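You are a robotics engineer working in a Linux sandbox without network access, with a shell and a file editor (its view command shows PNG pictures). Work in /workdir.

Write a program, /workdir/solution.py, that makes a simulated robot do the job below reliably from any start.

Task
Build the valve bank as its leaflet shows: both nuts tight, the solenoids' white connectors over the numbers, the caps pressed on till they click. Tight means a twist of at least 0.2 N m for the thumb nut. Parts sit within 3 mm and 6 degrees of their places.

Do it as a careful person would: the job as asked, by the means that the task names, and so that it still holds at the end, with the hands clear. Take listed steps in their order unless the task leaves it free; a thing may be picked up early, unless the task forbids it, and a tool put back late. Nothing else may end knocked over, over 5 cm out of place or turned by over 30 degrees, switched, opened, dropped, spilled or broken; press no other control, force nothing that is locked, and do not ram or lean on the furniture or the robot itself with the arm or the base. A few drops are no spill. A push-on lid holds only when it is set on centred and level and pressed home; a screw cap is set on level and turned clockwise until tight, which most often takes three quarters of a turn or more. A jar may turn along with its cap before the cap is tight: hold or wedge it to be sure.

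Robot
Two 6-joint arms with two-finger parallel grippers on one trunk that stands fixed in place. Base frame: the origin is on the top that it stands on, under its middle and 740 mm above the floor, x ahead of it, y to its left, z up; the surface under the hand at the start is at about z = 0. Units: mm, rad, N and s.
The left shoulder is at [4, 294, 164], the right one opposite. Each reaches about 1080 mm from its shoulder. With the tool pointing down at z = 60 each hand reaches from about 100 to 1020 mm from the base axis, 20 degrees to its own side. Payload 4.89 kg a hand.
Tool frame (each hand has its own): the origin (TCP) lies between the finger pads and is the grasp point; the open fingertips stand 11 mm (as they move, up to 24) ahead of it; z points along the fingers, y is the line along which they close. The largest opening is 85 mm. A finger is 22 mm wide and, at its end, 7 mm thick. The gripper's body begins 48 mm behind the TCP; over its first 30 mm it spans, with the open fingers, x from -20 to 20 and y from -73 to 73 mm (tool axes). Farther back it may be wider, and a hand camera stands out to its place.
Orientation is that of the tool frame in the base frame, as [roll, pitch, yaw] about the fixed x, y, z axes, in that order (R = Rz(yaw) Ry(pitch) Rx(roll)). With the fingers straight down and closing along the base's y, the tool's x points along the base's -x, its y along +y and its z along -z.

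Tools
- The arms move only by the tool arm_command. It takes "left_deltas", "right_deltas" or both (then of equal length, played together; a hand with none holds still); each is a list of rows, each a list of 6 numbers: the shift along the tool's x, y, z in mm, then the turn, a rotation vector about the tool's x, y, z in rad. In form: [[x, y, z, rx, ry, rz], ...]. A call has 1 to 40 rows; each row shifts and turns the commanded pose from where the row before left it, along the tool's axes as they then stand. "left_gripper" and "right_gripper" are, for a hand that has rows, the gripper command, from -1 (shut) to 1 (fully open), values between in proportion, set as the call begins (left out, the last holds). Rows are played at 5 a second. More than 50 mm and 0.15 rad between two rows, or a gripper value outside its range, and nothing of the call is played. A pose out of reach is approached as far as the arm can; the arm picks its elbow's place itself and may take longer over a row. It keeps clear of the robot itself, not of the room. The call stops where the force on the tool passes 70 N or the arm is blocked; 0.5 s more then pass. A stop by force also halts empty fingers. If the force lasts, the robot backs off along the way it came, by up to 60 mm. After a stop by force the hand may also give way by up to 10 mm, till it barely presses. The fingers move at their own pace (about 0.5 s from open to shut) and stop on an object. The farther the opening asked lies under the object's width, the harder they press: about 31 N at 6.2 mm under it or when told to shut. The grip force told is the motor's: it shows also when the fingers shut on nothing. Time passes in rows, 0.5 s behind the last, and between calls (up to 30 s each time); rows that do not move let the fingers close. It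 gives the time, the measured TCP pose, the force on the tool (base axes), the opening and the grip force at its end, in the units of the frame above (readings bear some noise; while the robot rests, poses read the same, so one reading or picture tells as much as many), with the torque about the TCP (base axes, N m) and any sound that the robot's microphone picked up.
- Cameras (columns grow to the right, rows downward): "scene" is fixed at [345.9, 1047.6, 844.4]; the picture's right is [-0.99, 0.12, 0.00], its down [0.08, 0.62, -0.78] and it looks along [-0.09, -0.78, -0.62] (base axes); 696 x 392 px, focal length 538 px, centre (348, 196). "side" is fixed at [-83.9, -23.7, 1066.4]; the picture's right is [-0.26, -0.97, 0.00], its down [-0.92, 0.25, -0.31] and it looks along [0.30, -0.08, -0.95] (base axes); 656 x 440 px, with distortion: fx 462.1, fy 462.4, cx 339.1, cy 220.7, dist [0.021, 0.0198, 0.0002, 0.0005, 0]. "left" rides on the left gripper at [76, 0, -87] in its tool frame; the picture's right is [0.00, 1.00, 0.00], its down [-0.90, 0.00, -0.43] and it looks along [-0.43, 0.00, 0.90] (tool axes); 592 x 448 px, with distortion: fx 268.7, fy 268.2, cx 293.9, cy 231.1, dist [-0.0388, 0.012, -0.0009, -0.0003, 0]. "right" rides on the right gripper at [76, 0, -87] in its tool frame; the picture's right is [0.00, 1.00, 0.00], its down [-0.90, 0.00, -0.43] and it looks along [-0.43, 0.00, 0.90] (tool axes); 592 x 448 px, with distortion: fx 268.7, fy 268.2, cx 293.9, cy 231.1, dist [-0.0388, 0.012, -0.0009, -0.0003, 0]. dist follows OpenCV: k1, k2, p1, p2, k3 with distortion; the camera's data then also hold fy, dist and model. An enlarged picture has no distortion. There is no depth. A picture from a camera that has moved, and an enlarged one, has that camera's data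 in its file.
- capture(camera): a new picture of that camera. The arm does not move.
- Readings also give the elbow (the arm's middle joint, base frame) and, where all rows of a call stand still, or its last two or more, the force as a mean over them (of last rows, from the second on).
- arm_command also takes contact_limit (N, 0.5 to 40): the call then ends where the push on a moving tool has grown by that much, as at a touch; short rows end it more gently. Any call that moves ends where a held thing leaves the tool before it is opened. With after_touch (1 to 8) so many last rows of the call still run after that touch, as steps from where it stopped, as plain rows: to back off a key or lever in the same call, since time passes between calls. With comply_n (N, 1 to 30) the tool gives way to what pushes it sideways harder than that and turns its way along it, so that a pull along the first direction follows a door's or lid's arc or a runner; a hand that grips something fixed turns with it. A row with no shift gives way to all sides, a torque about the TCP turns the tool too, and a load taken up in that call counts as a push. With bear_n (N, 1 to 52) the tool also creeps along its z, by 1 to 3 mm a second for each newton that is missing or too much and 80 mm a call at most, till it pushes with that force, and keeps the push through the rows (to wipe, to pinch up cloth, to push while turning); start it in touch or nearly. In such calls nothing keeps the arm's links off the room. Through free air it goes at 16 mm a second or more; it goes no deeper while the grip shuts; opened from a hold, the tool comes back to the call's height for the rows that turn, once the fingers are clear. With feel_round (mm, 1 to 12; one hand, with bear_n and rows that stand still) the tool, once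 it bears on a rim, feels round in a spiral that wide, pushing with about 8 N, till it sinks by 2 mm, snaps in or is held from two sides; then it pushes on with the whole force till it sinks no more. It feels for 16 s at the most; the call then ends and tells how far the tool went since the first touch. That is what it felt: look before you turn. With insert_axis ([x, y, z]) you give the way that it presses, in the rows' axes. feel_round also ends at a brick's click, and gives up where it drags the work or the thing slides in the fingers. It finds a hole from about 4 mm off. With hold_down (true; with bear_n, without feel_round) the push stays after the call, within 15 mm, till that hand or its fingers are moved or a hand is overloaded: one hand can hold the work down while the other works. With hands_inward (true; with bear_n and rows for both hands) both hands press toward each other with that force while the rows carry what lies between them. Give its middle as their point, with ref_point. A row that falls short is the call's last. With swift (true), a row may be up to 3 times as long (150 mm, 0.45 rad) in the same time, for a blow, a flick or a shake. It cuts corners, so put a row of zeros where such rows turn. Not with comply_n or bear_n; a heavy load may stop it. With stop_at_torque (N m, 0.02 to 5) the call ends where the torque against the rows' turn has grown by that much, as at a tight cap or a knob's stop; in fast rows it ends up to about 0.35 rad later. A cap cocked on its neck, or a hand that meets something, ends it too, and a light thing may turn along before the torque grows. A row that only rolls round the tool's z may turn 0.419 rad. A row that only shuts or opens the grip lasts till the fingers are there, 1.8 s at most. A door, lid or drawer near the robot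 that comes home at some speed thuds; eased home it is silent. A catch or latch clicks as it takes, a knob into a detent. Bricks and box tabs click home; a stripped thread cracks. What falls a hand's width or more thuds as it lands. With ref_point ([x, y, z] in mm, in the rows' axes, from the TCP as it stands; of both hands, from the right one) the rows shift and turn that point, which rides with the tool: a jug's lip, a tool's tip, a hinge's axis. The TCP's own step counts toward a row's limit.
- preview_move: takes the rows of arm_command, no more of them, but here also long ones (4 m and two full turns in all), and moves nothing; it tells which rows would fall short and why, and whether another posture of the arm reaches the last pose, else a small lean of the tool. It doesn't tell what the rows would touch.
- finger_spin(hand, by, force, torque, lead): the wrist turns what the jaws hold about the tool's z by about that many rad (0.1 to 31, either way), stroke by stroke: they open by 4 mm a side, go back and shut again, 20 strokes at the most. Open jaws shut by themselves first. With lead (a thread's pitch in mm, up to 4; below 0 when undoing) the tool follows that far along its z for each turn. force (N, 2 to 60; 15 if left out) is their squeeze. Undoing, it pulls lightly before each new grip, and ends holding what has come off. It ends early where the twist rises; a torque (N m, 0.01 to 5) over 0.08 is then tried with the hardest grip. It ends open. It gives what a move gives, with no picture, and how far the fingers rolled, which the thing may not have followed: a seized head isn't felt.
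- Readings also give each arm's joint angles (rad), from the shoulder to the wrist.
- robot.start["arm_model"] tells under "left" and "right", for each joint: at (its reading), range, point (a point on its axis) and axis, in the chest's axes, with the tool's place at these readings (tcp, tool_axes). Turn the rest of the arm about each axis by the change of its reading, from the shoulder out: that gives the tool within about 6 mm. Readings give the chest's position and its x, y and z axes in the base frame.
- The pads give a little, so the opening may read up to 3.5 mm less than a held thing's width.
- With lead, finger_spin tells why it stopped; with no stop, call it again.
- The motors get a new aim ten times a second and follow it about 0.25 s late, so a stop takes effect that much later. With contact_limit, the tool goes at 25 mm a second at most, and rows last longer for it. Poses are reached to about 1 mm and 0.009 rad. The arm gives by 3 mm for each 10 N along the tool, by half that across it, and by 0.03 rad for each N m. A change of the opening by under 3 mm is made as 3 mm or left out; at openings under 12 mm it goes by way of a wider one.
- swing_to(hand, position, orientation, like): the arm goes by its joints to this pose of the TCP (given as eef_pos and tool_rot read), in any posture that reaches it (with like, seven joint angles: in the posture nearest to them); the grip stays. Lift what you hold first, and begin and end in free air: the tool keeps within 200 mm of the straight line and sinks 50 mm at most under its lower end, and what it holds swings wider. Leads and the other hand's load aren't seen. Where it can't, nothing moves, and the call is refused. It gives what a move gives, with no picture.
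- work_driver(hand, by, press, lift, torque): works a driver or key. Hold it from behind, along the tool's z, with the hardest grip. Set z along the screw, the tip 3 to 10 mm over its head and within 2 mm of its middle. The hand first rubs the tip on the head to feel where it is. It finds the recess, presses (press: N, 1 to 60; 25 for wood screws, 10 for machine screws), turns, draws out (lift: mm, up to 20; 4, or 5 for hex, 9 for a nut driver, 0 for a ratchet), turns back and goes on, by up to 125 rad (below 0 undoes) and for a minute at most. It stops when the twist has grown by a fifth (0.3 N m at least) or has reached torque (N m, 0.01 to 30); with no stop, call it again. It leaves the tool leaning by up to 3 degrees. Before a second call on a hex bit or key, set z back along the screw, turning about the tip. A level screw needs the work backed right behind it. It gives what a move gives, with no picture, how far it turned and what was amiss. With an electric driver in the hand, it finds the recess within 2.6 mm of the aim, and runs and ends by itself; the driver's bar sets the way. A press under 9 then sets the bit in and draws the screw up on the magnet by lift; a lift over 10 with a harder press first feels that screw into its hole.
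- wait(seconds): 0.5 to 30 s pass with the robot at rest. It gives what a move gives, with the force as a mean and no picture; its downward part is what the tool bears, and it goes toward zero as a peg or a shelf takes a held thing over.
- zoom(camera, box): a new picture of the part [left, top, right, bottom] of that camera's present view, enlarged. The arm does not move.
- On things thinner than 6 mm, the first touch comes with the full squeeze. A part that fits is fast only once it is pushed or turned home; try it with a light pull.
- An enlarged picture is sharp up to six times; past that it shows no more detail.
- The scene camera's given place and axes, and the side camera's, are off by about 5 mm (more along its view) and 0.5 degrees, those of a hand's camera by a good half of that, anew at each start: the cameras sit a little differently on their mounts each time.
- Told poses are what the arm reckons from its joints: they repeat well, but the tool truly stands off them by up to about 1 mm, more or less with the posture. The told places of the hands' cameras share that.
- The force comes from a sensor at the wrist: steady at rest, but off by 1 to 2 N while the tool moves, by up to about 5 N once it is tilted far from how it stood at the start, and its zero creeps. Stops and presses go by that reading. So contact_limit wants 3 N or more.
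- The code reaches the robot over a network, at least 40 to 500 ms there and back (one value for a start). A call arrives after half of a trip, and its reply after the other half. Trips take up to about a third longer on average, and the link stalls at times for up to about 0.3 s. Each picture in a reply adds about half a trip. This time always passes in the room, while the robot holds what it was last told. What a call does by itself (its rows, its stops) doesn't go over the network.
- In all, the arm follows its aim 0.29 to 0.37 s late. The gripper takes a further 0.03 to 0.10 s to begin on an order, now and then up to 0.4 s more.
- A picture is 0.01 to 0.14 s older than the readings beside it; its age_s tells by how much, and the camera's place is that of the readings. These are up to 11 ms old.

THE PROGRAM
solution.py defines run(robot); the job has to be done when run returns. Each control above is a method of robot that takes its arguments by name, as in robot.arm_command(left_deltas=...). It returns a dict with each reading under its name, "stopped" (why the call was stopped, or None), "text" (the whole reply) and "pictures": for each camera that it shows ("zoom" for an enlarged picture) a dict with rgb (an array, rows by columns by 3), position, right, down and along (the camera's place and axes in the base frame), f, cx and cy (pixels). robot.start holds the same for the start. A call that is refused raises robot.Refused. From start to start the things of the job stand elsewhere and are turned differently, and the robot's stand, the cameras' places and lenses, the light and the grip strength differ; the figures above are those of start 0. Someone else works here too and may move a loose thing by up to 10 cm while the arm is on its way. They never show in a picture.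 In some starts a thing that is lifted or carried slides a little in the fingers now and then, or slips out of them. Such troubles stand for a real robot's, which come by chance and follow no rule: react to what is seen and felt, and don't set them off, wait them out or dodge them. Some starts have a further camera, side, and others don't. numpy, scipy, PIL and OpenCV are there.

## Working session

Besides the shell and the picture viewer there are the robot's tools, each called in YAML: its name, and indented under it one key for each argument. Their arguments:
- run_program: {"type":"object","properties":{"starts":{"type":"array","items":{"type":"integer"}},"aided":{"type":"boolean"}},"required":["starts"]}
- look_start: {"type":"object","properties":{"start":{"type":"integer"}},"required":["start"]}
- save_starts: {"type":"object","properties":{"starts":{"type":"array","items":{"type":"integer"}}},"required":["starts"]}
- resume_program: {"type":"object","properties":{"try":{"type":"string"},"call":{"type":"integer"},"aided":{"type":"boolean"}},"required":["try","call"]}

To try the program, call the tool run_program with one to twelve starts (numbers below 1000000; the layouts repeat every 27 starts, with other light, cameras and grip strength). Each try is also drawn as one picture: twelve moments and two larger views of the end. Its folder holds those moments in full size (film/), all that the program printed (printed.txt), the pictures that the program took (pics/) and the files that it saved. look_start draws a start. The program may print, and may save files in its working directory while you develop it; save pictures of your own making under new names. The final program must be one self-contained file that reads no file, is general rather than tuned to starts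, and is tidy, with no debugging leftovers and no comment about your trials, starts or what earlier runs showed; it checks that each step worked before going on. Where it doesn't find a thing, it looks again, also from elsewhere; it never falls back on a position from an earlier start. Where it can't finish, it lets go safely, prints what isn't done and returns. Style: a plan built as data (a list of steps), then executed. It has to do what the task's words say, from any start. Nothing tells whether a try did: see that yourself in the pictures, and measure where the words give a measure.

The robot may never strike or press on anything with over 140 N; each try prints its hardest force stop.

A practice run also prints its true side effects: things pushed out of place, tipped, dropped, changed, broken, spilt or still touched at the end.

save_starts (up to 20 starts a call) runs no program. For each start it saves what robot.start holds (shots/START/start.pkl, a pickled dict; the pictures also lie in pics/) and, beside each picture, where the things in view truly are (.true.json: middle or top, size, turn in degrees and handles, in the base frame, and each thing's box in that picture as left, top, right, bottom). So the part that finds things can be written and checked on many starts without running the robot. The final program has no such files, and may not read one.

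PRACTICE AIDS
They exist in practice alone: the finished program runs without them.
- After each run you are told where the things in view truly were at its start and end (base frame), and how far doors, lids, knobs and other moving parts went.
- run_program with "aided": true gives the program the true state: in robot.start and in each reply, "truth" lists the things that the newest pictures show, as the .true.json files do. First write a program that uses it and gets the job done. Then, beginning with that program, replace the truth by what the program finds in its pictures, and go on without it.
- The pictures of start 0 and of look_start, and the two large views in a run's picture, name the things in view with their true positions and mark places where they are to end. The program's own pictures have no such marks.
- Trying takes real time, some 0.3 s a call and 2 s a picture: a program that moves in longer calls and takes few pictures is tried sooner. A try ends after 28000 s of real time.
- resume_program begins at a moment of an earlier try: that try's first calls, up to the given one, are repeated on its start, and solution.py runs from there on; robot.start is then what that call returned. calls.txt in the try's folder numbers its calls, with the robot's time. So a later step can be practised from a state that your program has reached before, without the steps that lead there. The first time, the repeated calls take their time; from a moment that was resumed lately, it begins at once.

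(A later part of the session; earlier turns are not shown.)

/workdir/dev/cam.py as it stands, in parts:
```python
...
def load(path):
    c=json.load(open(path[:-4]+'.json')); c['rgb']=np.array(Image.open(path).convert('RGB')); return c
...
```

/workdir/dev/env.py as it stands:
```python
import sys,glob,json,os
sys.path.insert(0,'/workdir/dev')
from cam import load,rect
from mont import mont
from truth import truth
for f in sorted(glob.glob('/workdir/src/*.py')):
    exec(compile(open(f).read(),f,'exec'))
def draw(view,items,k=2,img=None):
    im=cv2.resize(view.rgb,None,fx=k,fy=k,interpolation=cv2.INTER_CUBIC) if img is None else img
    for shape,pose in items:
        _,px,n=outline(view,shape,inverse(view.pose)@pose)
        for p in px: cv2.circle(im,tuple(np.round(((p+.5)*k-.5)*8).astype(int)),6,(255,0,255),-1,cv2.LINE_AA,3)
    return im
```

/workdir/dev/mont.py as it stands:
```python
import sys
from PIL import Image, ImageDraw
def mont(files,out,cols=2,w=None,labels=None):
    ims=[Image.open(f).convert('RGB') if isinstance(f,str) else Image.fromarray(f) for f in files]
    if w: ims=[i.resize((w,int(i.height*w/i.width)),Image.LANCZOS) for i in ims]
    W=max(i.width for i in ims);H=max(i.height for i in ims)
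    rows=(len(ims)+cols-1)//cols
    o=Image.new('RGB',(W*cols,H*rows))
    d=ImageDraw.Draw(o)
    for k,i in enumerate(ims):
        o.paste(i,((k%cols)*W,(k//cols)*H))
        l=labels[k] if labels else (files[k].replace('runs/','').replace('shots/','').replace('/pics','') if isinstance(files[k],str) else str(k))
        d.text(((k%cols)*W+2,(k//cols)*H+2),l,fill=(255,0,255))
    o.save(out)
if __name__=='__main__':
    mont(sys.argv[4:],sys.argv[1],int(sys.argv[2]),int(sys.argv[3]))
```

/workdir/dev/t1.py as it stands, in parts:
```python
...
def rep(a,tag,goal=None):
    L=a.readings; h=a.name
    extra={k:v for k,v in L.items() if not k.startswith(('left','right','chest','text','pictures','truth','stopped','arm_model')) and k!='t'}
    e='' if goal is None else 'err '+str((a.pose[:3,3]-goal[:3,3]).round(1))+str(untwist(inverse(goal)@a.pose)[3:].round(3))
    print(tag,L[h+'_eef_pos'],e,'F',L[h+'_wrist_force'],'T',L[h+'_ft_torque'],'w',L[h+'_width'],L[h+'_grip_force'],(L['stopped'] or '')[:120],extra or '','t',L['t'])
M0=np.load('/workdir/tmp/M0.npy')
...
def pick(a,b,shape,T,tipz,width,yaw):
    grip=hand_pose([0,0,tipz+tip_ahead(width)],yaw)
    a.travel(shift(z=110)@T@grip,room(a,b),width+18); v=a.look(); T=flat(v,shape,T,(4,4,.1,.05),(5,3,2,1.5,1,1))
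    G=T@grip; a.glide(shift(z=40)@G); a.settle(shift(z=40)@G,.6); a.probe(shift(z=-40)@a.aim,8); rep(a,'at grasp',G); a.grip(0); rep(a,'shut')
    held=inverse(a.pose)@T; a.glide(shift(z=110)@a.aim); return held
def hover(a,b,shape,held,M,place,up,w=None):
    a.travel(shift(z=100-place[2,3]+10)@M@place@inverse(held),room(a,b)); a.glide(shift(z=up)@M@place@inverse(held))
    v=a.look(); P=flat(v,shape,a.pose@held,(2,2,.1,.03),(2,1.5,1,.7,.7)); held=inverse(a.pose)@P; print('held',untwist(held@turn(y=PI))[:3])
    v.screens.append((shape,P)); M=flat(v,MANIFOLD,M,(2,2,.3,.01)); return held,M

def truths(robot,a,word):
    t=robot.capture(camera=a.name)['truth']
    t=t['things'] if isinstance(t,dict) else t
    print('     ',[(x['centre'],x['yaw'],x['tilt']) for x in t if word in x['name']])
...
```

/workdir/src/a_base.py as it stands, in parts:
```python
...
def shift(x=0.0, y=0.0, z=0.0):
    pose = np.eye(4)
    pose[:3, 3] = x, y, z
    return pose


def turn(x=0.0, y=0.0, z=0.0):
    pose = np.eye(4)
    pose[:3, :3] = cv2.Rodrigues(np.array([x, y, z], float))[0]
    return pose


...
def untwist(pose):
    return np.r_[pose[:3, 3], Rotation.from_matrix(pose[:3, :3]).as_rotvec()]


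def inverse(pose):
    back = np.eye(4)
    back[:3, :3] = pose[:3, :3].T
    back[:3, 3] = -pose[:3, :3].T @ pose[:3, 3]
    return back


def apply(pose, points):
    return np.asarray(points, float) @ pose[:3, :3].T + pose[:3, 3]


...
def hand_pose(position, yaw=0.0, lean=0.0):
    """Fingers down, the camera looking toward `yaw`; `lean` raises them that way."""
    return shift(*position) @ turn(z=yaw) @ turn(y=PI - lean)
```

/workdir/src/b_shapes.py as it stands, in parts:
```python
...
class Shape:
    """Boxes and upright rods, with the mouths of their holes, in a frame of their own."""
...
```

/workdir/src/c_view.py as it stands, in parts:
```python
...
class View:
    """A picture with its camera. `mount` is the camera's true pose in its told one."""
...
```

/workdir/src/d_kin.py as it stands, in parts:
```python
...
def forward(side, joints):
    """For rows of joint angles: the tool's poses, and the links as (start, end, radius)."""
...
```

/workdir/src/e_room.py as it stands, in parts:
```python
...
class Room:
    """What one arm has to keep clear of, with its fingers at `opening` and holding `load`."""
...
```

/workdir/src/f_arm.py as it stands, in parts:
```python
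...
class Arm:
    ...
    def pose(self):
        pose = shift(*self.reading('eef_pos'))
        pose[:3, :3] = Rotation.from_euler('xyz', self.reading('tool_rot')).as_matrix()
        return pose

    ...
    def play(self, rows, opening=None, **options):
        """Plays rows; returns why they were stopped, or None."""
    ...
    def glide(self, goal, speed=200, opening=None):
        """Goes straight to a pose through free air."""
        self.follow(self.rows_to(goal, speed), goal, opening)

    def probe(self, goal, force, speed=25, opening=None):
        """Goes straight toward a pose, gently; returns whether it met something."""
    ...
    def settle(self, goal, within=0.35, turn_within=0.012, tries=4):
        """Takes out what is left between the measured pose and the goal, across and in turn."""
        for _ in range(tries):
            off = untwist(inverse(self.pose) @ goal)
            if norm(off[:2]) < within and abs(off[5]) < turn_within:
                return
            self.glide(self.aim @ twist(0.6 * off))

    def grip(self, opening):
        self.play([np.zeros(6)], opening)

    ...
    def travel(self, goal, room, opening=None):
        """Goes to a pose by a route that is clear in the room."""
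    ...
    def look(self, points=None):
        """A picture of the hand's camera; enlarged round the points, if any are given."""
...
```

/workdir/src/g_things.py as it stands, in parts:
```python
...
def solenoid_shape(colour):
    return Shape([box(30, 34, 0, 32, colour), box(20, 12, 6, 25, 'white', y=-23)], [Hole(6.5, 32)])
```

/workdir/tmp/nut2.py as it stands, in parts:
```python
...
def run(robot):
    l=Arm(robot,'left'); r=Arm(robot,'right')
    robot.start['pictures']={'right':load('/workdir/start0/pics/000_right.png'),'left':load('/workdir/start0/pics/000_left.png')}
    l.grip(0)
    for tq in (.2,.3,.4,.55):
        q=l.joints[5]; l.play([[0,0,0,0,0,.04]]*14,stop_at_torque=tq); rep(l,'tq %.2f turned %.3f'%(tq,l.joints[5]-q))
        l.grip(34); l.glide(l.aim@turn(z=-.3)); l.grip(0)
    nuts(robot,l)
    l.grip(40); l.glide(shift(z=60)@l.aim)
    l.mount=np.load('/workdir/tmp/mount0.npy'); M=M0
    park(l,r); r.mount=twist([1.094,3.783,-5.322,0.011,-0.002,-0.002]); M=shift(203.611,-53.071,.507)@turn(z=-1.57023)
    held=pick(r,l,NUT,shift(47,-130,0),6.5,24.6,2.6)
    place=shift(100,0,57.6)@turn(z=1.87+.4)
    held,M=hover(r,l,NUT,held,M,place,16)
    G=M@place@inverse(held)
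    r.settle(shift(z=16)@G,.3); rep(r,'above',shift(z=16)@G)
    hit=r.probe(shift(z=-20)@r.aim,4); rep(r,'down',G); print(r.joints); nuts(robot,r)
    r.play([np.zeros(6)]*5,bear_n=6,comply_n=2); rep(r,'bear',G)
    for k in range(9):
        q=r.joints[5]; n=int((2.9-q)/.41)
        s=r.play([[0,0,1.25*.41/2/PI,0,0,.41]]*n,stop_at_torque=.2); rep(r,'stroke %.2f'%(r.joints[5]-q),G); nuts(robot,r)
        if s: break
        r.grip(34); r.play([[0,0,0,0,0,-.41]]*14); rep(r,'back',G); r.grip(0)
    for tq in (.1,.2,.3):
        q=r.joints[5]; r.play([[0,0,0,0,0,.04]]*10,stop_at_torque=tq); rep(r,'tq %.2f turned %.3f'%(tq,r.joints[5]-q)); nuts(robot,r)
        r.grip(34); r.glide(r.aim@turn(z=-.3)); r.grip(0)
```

```bash
cd /workdir
ls runs/017_start0/pics | head -20; tail -3 runs/017_start0/calls.txt; cat > tmp/e.py <<'EOF'
exec(open('/workdir/dev/t1.py').read())
fs=sorted(glob.glob('runs/017_start0/pics/*.png'))
mount=np.load('tmp/mount0.npy'); print(untwist(mount))
ims=[]
for f in (fs[3],fs[4],'runs/013_start0/pics/143_left.png' if 0 else sorted(glob.glob('runs/013_start0/pics/*.png'))[2]):
    v=View(load(f),mount); tool=v.told@inverse(CAMERA_IN_TOOL); print(tool[:3,3])
    N=shift(*tool[:2,3],tool[2,3]-30.3)
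    im=draw(v,[(NUT,N),(MANIFOLD,M0),(Shape([Rod(4,57,66,'s',x) for x in STUDS]),M0)],4)
    ims.append(im[4*200:4*360,4*200:4*390])
mont(ims,'tmp/a.png',3)
EOF
python3 tmp/e.py
```

```text
165_left.json
165_left.png
178_left.json
178_left.png
181_left.json
181_left.png
189_left.json
189_left.png
196_left.json
196_left.png
199_left.json
199_left.png
204_left.json
204_left.png
210_left.json
210_left.png
215_left.json
215_left.png
221_left.json
221_left.png
214 495.1 s capture
215 496.5 s arm_command
216 497.7 s arm_command
[ 0.297  0.628 -2.395 -0.003  0.001 -0.002]
[ 204.183 -151.308  103.863]
[ 204.458 -153.521   94.966]
[204.294  48.76  104.323]
```

View /workdir/tmp/a.png

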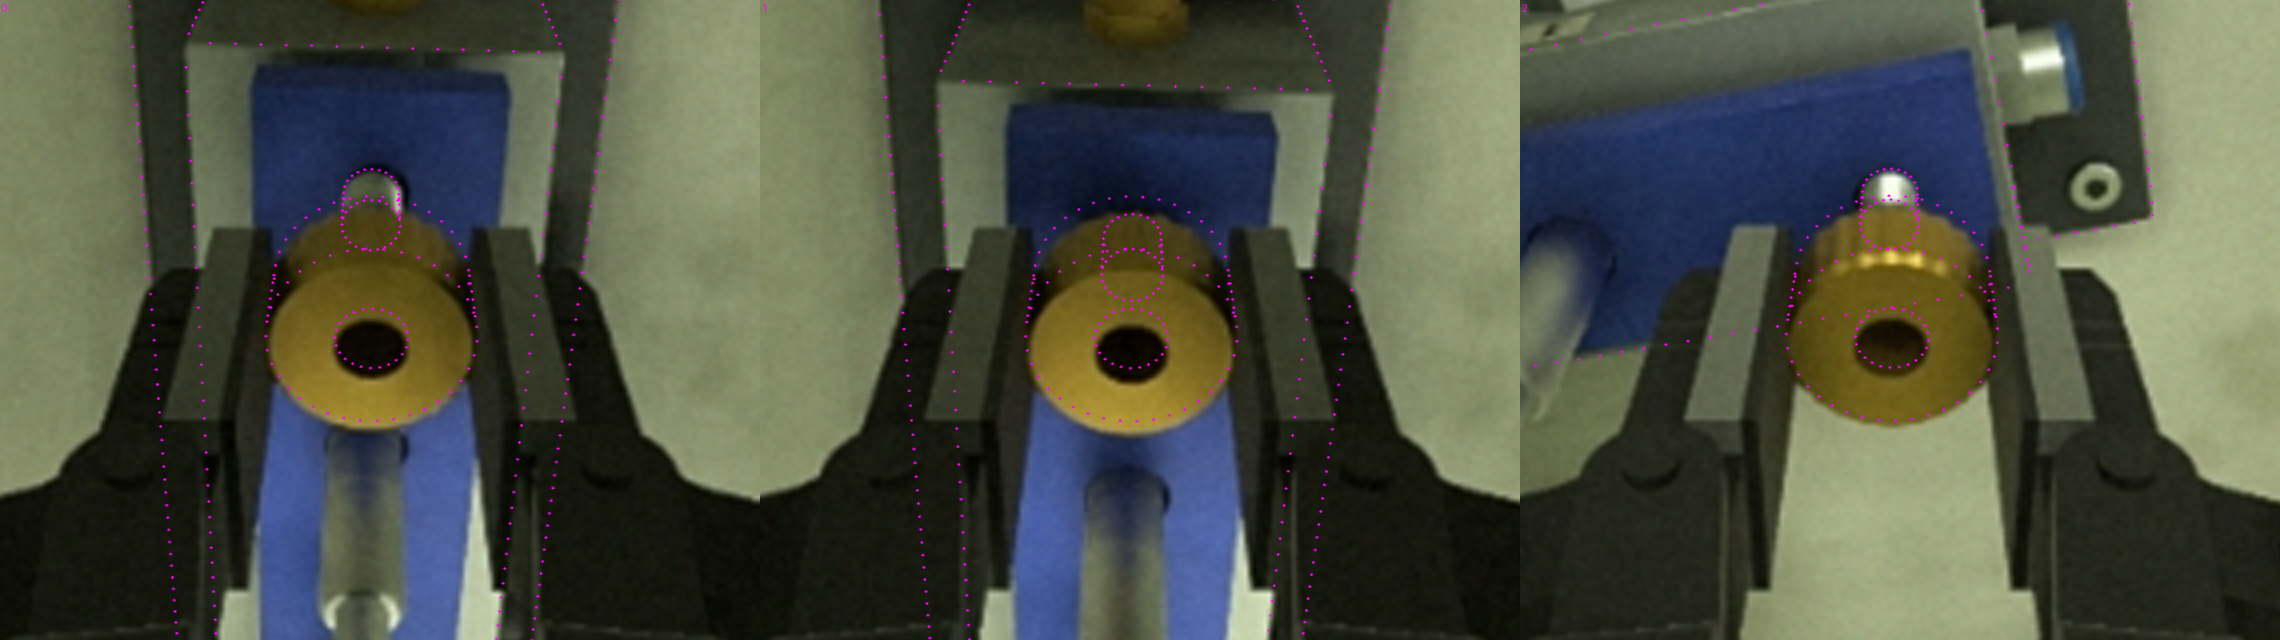

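```bash
cd /workdir; cat > solution.py <<'EOF'
exec(open('/workdir/dev/t1.py').read())
def run(robot):
    l=Arm(robot,'left'); r=Arm(robot,'right')
    robot.start['pictures']={'right':load('/workdir/start0/pics/000_right.png'),'left':load('/workdir/start0/pics/000_left.png')}
    l.mount=np.load('/workdir/tmp/mount0.npy'); M=M0; S=solenoid_shape('black')
    held=pick(l,r,S,shift(326,-61,0)@turn(z=np.radians(-104))@shift(y=6),10,30,PI/2)
    place=shift(0,0,57.6)
    held,M=hover(l,r,S,held,M,place,48)
    G=M@place@inverse(held)
    l.settle(shift(z=48)@G,.3); rep(l,'above',shift(z=48)@G)
    hit=l.probe(shift(z=-52)@l.aim,5); rep(l,'down',G)
    l.play([np.zeros(6)]*6,bear_n=10,comply_n=3); rep(l,'bear',G)
    l.grip(40); l.glide(shift(z=50)@l.aim); truths(robot,l,'black')
    held=pick(l,r,CAP,shift(322,-118,0),3,19,0.2)
    place=shift(0,0,89.6)@turn(z=PI/2)
    held,M=hover(l,r,CAP,held,M,place,16)
    G=M@place@inverse(held)
    l.settle(shift(z=16)@G,.3); rep(l,'above',shift(z=16)@G)
    hit=l.probe(shift(z=-20)@l.aim,4,15); rep(l,'down',G)
    for F in (5,10,15,20,26,32):
        l.play([np.zeros(6)]*5,bear_n=F,comply_n=3); rep(l,'bear %d'%F,G)
    truths(robot,l,'cap')
    l.grip(35); l.glide(shift(z=50)@l.pose); truths(robot,l,'cap'); l.look(apply(M@place,CAP.corners*3))
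EOF
```

```text
(no output)
```

resume_program:
  try: "runs/017_start0"
  call: 216
  aided: true

```text
start 0: the program crashed; ended at 560 s after 48 calls; force stops 0; side effects: none; picture: runs/018_start0/film.png
truly, at the start (base frame, mm): valve cartridge middle [312.0, 61.0, 39.0], turned -15.0 degrees; valve cartridge middle [350.0, 248.0, 39.0], turned -160.0 degrees; valve cartridge middle [339.0, 133.0, 39.0], turned 61.0 degrees; clamp bar middle [200.0, 259.0, 18.0], turned -91.0 degrees; red solenoid middle [163.0, -322.0, 16.0], turned -3.0 degrees; black solenoid middle [326.0, -61.0, 16.0], turned -104.0 degrees; green solenoid middle [361.0, -431.0, 16.0], turned -128.0 degrees; thumb nut middle [47.0, -130.0, 9.0], turned -53.0 degrees; thumb nut middle [228.0, -246.0, 9.0], turned -14.0 degrees; solenoid cap middle [137.0, -264.0, 8.0], turned 153.0 degrees; solenoid cap middle [322.0, -118.0, 8.0], turned -91.0 degrees; solenoid cap middle [13.0, -76.0, 8.0], turned -72.0 degrees; valve bank leaflet middle [485.0, -53.0, 133.0], turned -92.0 degrees; stock carton middle [549.0, -370.0, 50.0], turned -89.0 degrees; stock carton middle [549.0, -550.0, 65.0], turned -90.0 degrees; stock carton middle [549.0, 264.0, 45.0], turned -91.0 degrees
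truly, at the end (base frame, mm): valve cartridge middle [204.0, -105.0, 61.0], turned -14.0 degrees; valve cartridge middle [204.0, -1.0, 61.0], turned -162.0 degrees; valve cartridge middle [204.0, -53.0, 61.0], turned 61.0 degrees; clamp bar middle [204.0, -54.0, 54.0], turned -90.0 degrees; red solenoid middle [163.0, -322.0, 16.0], turned -3.0 degrees; black solenoid middle [198.0, -53.0, 74.0], turned -90.0 degrees; green solenoid middle [361.0, -431.0, 16.0], turned -128.0 degrees; thumb nut middle [204.0, -153.0, 67.0], turned -3.0 degrees; thumb nut middle [204.0, 47.0, 67.0], turned -58.0 degrees; solenoid cap middle [137.0, -264.0, 8.0], turned 153.0 degrees; solenoid cap middle [204.0, -53.0, 99.0], turned -95.0 degrees; solenoid cap middle [13.0, -76.0, 8.0], turned -72.0 degrees; valve bank leaflet middle [485.0, -53.0, 133.0], turned -92.0 degrees; cartridge rack middle [277.0, 247.0, 10.0], turned -90.0 degrees; bar rest middle [200.0, 259.0, 7.0], turned -91.0 degrees
 [([198.0, -53.0, 74.0], -90.0, 0)]
  fit [ 0.245  0.766 -0.004  0.   ] 0.68 59
at grasp [322.6, -117.5, 28.1] err [ 0.4 -0.3  0.9][0.006 0.    0.002] F [0.4, 0.1, 0.0] T [-0.01, 0.05, 0.0] w 37.6 0.0   t 533.5
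shut [322.6, -117.6, 28.2]  F [0.5, 0.0, 0.2] T [0.0, 0.06, 0.0] w 18.4 31.1   t 534.8
  fit [ 0.112  0.115 -0.003  0.   ] 1.0 32
held [ 0.144  0.677 28.204]
  fit [-0.109 -0.061 -0.197 -0.   ] 0.82 391
above [205.2, -52.9, 134.0] err [ 0.4 -0.7 -0. ][0.    0.    0.001] F [0.2, 0.0, 0.0] T [0.01, 0.01, -0.02] w 18.4 31.5   t 543.7
down [205.3, -53.0, 120.1] err [ 0.5 -0.8  2.1][-0.     0.002  0.001] F [0.3, -0.3, 1.3] T [0.01, 0.09, 0.0] w 18.4 30.9 stopped in row 7 (left hand): the force on the tool changed by as much as was asked; the commanded pose now lies on the   t 545.9
bear 5 [205.2, -52.7, 120.1] err [ 0.4 -0.5  2.1][-0.     0.002  0.001] F [-0.1, -0.5, 3.1] T [0.04, 0.04, 0.0] w 18.4 31.1   t 547.7
bear 10 [205.4, -53.1, 119.9] err [ 0.6 -0.9  1.9][0.    0.    0.001] F [-1.4, 1.5, 11.0] T [0.1, 0.12, 0.0] w 18.4 30.4   t 549.6
bear 15 [205.4, -53.1, 119.8] err [ 0.6 -0.9  1.8][0.003 0.002 0.001] F [-3.0, 0.5, 15.7] T [0.03, 0.12, -0.01] w 18.4 30.3   t 551.4
bear 20 [204.8, -53.0, 118.7] err [ 0.  -0.8  0.7][0.003 0.002 0.001] F [-2.4, 0.4, 18.3] T [0.07, 0.16, 0.0] w 18.4 30.0  {'heard': 'snap'} t 553.2
bear 26 [205.0, -53.2, 116.0] err [ 0.2 -1.  -2. ][ 0.001 -0.005 -0.001] F [0.5, 0.5, 22.1] T [0.05, 0.1, 0.02] w 18.9 31.7   t 555.1
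bear 32 [204.9, -53.2, 114.0] err [ 0.1 -1.  -4. ][-0.002 -0.005  0.   ] F [-0.8, 2.7, 32.7] T [0.2, 0.18, 0.0] w 18.4 30.5   t 556.9
      [([137.0, -264.0, 8.0], 153.0, 0), ([204.0, -53.0, 99.0], -95.0, 0), ([13.0, -76.0, 8.0], -72.0, 0)]
Traceback (most recent call last):
  File "solution.py", line 23, in run
    l.grip(35); l.glide(shift(z=50)@l.pose); truths(robot,l,'cap'); l.look(apply(M@place,CAP.corners*3))
                ~~~~~~~^^^^^^^^^^^^^^^^^^^^
  File "/workdir/src/f_arm.py", line 87, in glide
    self.follow(self.rows_to(goal, speed), goal, opening)
    ~~~~~~~~~~~^^^^^^^^^^^^^^^^^^^^^^^^^^^^^^^^^^^^^^^^^^
  File "/workdir/src/f_arm.py", line 77, in follow
    raise Trouble(f'the {self.name} arm fell {norm(off[:3]):.0f} mm short')
<run_path>.Trouble: the left arm fell 14 mm short
```

```bash
cd /workdir; cut -c1-260 runs/018_start0/printed.txt | head -30; python3 dev/mont.py tmp/a.png 3 592 $(ls runs/018_start0/pics/*.png | tail -9)
```

```text
  fit [-0.925 -0.342 -0.022  0.004] 0.89 192
at grasp [331.5, -61.9, 34.2] err [-0.2 -0.4  0.6][-0.002  0.002 -0.003] F [0.3, 0.3, 0.1] T [-0.03, 0.02, 0.0] w 47.9 0.1   t 506.1
shut [331.4, -61.8, 34.4]  F [0.6, 0.0, -0.5] T [-0.04, 0.04, -0.02] w 29.9 30.6   t 508.0
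  fit [-0.601  1.221 -0.055  0.001] 0.74 169
held [-1.45   1.012 34.477]
  fit [ 0.037  0.383 -0.068  0.001] 0.81 396
above [202.4, -52.3, 141.0] err [-0.7  0.5  0.5][ 0.     0.002 -0.002] F [0.6, -0.2, -1.4] T [0.03, 0.07, -0.01] w 29.9 31.1   t 516.7
down [203.2, -53.6, 92.2] err [ 0.1 -0.8 -0.3][-0.001  0.002 -0.003] F [0.1, -0.1, 0.0] T [0.02, -0.03, -0.01] w 29.9 30.7 stopped in row 11 (left hand): the force on the tool changed by as much as was asked; the commanded pose now lies on the  t 520.0
bear [203.2, -53.6, 92.2] err [ 0.1 -0.8 -0.3][ 0.001  0.001 -0.002] F [-1.2, 2.5, 10.3] T [-0.03, 0.02, -0.02] w 29.9 30.5   t 522.0
      [([198.0, -53.0, 74.0], -90.0, 0)]
  fit [ 0.245  0.766 -0.004  0.   ] 0.68 59
at grasp [322.6, -117.5, 28.1] err [ 0.4 -0.3  0.9][0.006 0.    0.002] F [0.4, 0.1, 0.0] T [-0.01, 0.05, 0.0] w 37.6 0.0   t 533.5
shut [322.6, -117.6, 28.2]  F [0.5, 0.0, 0.2] T [0.0, 0.06, 0.0] w 18.4 31.1   t 534.8
  fit [ 0.112  0.115 -0.003  0.   ] 1.0 32
held [ 0.144  0.677 28.204]
  fit [-0.109 -0.061 -0.197 -0.   ] 0.82 391
above [205.2, -52.9, 134.0] err [ 0.4 -0.7 -0. ][0.    0.    0.001] F [0.2, 0.0, 0.0] T [0.01, 0.01, -0.02] w 18.4 31.5   t 543.7
down [205.3, -53.0, 120.1] err [ 0.5 -0.8  2.1][-0.     0.002  0.001] F [0.3, -0.3, 1.3] T [0.01, 0.09, 0.0] w 18.4 30.9 stopped in row 7 (left hand): the force on the tool changed by as much as was asked; the commanded pose now lies on the   t 545.9
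bear 5 [205.2, -52.7, 120.1] err [ 0.4 -0.5  2.1][-0.     0.002  0.001] F [-0.1, -0.5, 3.1] T [0.04, 0.04, 0.0] w 18.4 31.1   t 547.7
bear 10 [205.4, -53.1, 119.9] err [ 0.6 -0.9  1.9][0.    0.    0.001] F [-1.4, 1.5, 11.0] T [0.1, 0.12, 0.0] w 18.4 30.4   t 549.6
bear 15 [205.4, -53.1, 119.8] err [ 0.6 -0.9  1.8][0.003 0.002 0.001] F [-3.0, 0.5, 15.7] T [0.03, 0.12, -0.01] w 18.4 30.3   t 551.4
bear 20 [204.8, -53.0, 118.7] err [ 0.  -0.8  0.7][0.003 0.002 0.001] F [-2.4, 0.4, 18.3] T [0.07, 0.16, 0.0] w 18.4 30.0  {'heard': 'snap'} t 553.2
bear 26 [205.0, -53.2, 116.0] err [ 0.2 -1.  -2. ][ 0.001 -0.005 -0.001] F [0.5, 0.5, 22.1] T [0.05, 0.1, 0.02] w 18.9 31.7   t 555.1
bear 32 [204.9, -53.2, 114.0] err [ 0.1 -1.  -4. ][-0.002 -0.005  0.   ] F [-0.8, 2.7, 32.7] T [0.2, 0.18, 0.0] w 18.4 30.5   t 556.9
      [([137.0, -264.0, 8.0], 153.0, 0), ([204.0, -53.0, 99.0], -95.0, 0), ([13.0, -76.0, 8.0], -72.0, 0)]
Traceback (most recent call last):
```

View /workdir/tmp/a.png

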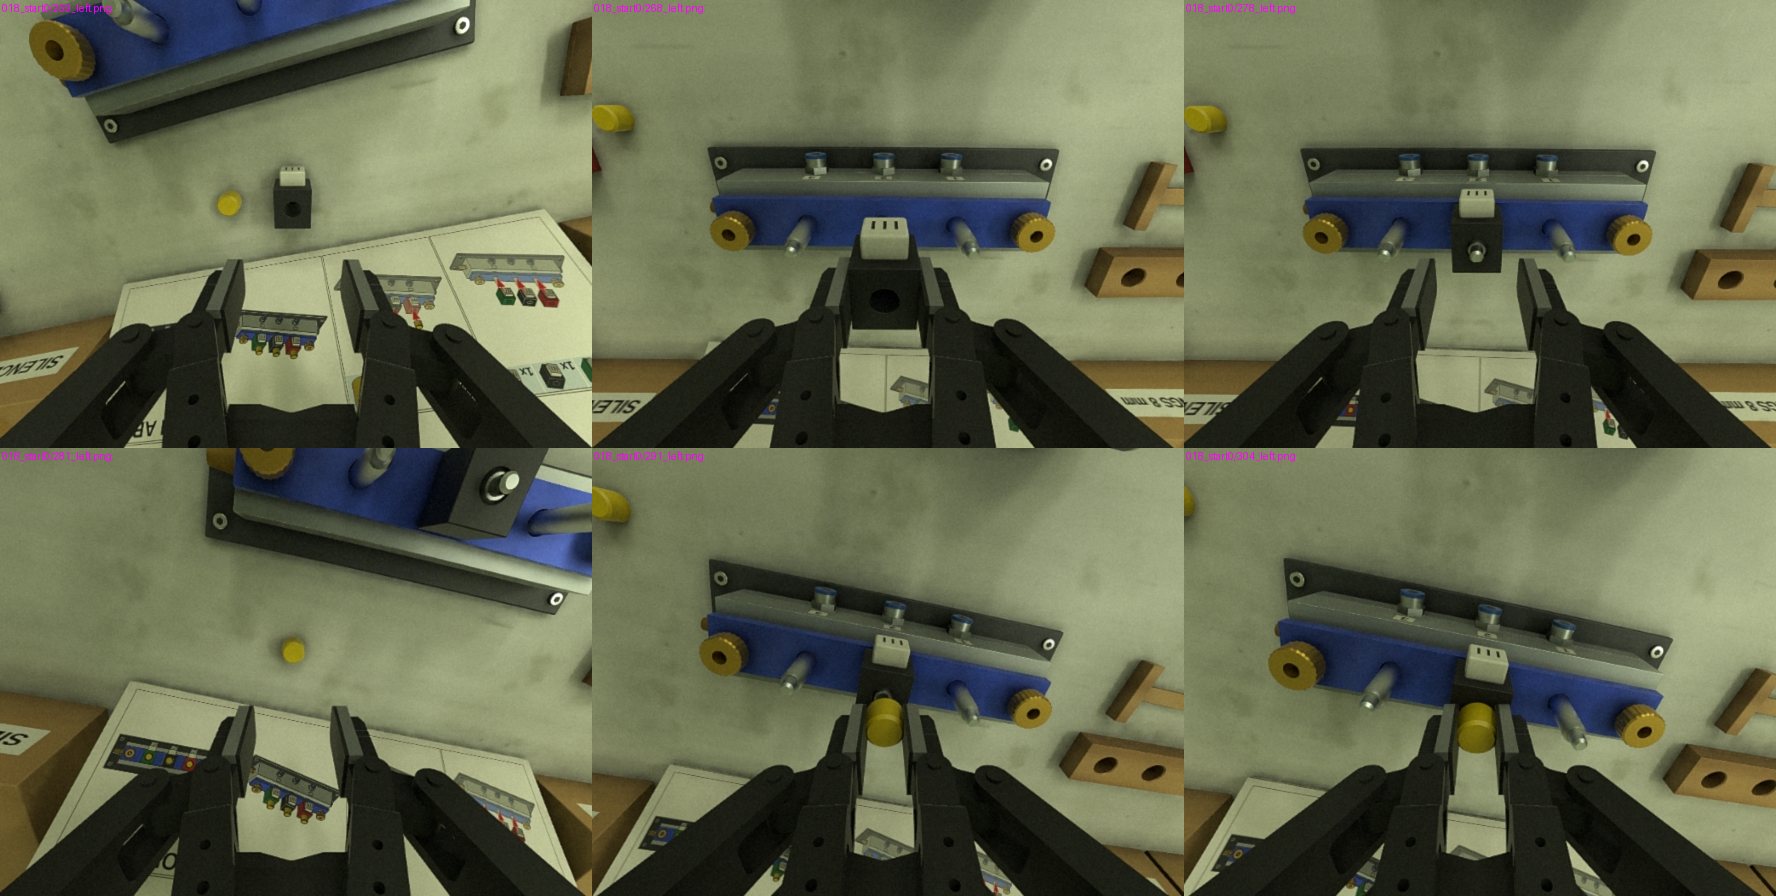

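```bash
cd /workdir
cat > solution.py <<'EOF'
exec(open('/workdir/dev/t1.py').read())
import time,pickle
def run(robot):
    t0=time.time()
    l=Arm(robot,'left'); r=Arm(robot,'right'); B=np.array([[-330,-545],[620,800.]])
    for a in (l,r):
        print(a.pose[:3,3],a.joints)
        if a.pose[2,3]<340: a.glide(shift(z=340-a.pose[2,3])@a.aim)
    r.travel(forward(-1,PARKED)[0][0],Room(-1,l.joints,[],B,85,None,300))
    R=Room(1,r.joints,[],B,85,None,300); R.bounds=np.array([[-330,-545],[660,800.]])
    for p,yaw,lean in (((215,230,430),0,0),((215,-20,430),0,0),((215,-270,430),0,0),((300,-50,330),0,.3)):
        l.travel(hand_pose(p,yaw,lean),R); l.look()
    R.floor=150
    for p,yaw in (((240,-50,215),-1.9),((240,-50,185),-.6),((240,-50,215),.7)):
        l.travel(hand_pose(p,yaw),R); l.look()
    print(time.time()-t0,l.readings['t'],time.time())
EOF
```

```text
(no output)
```

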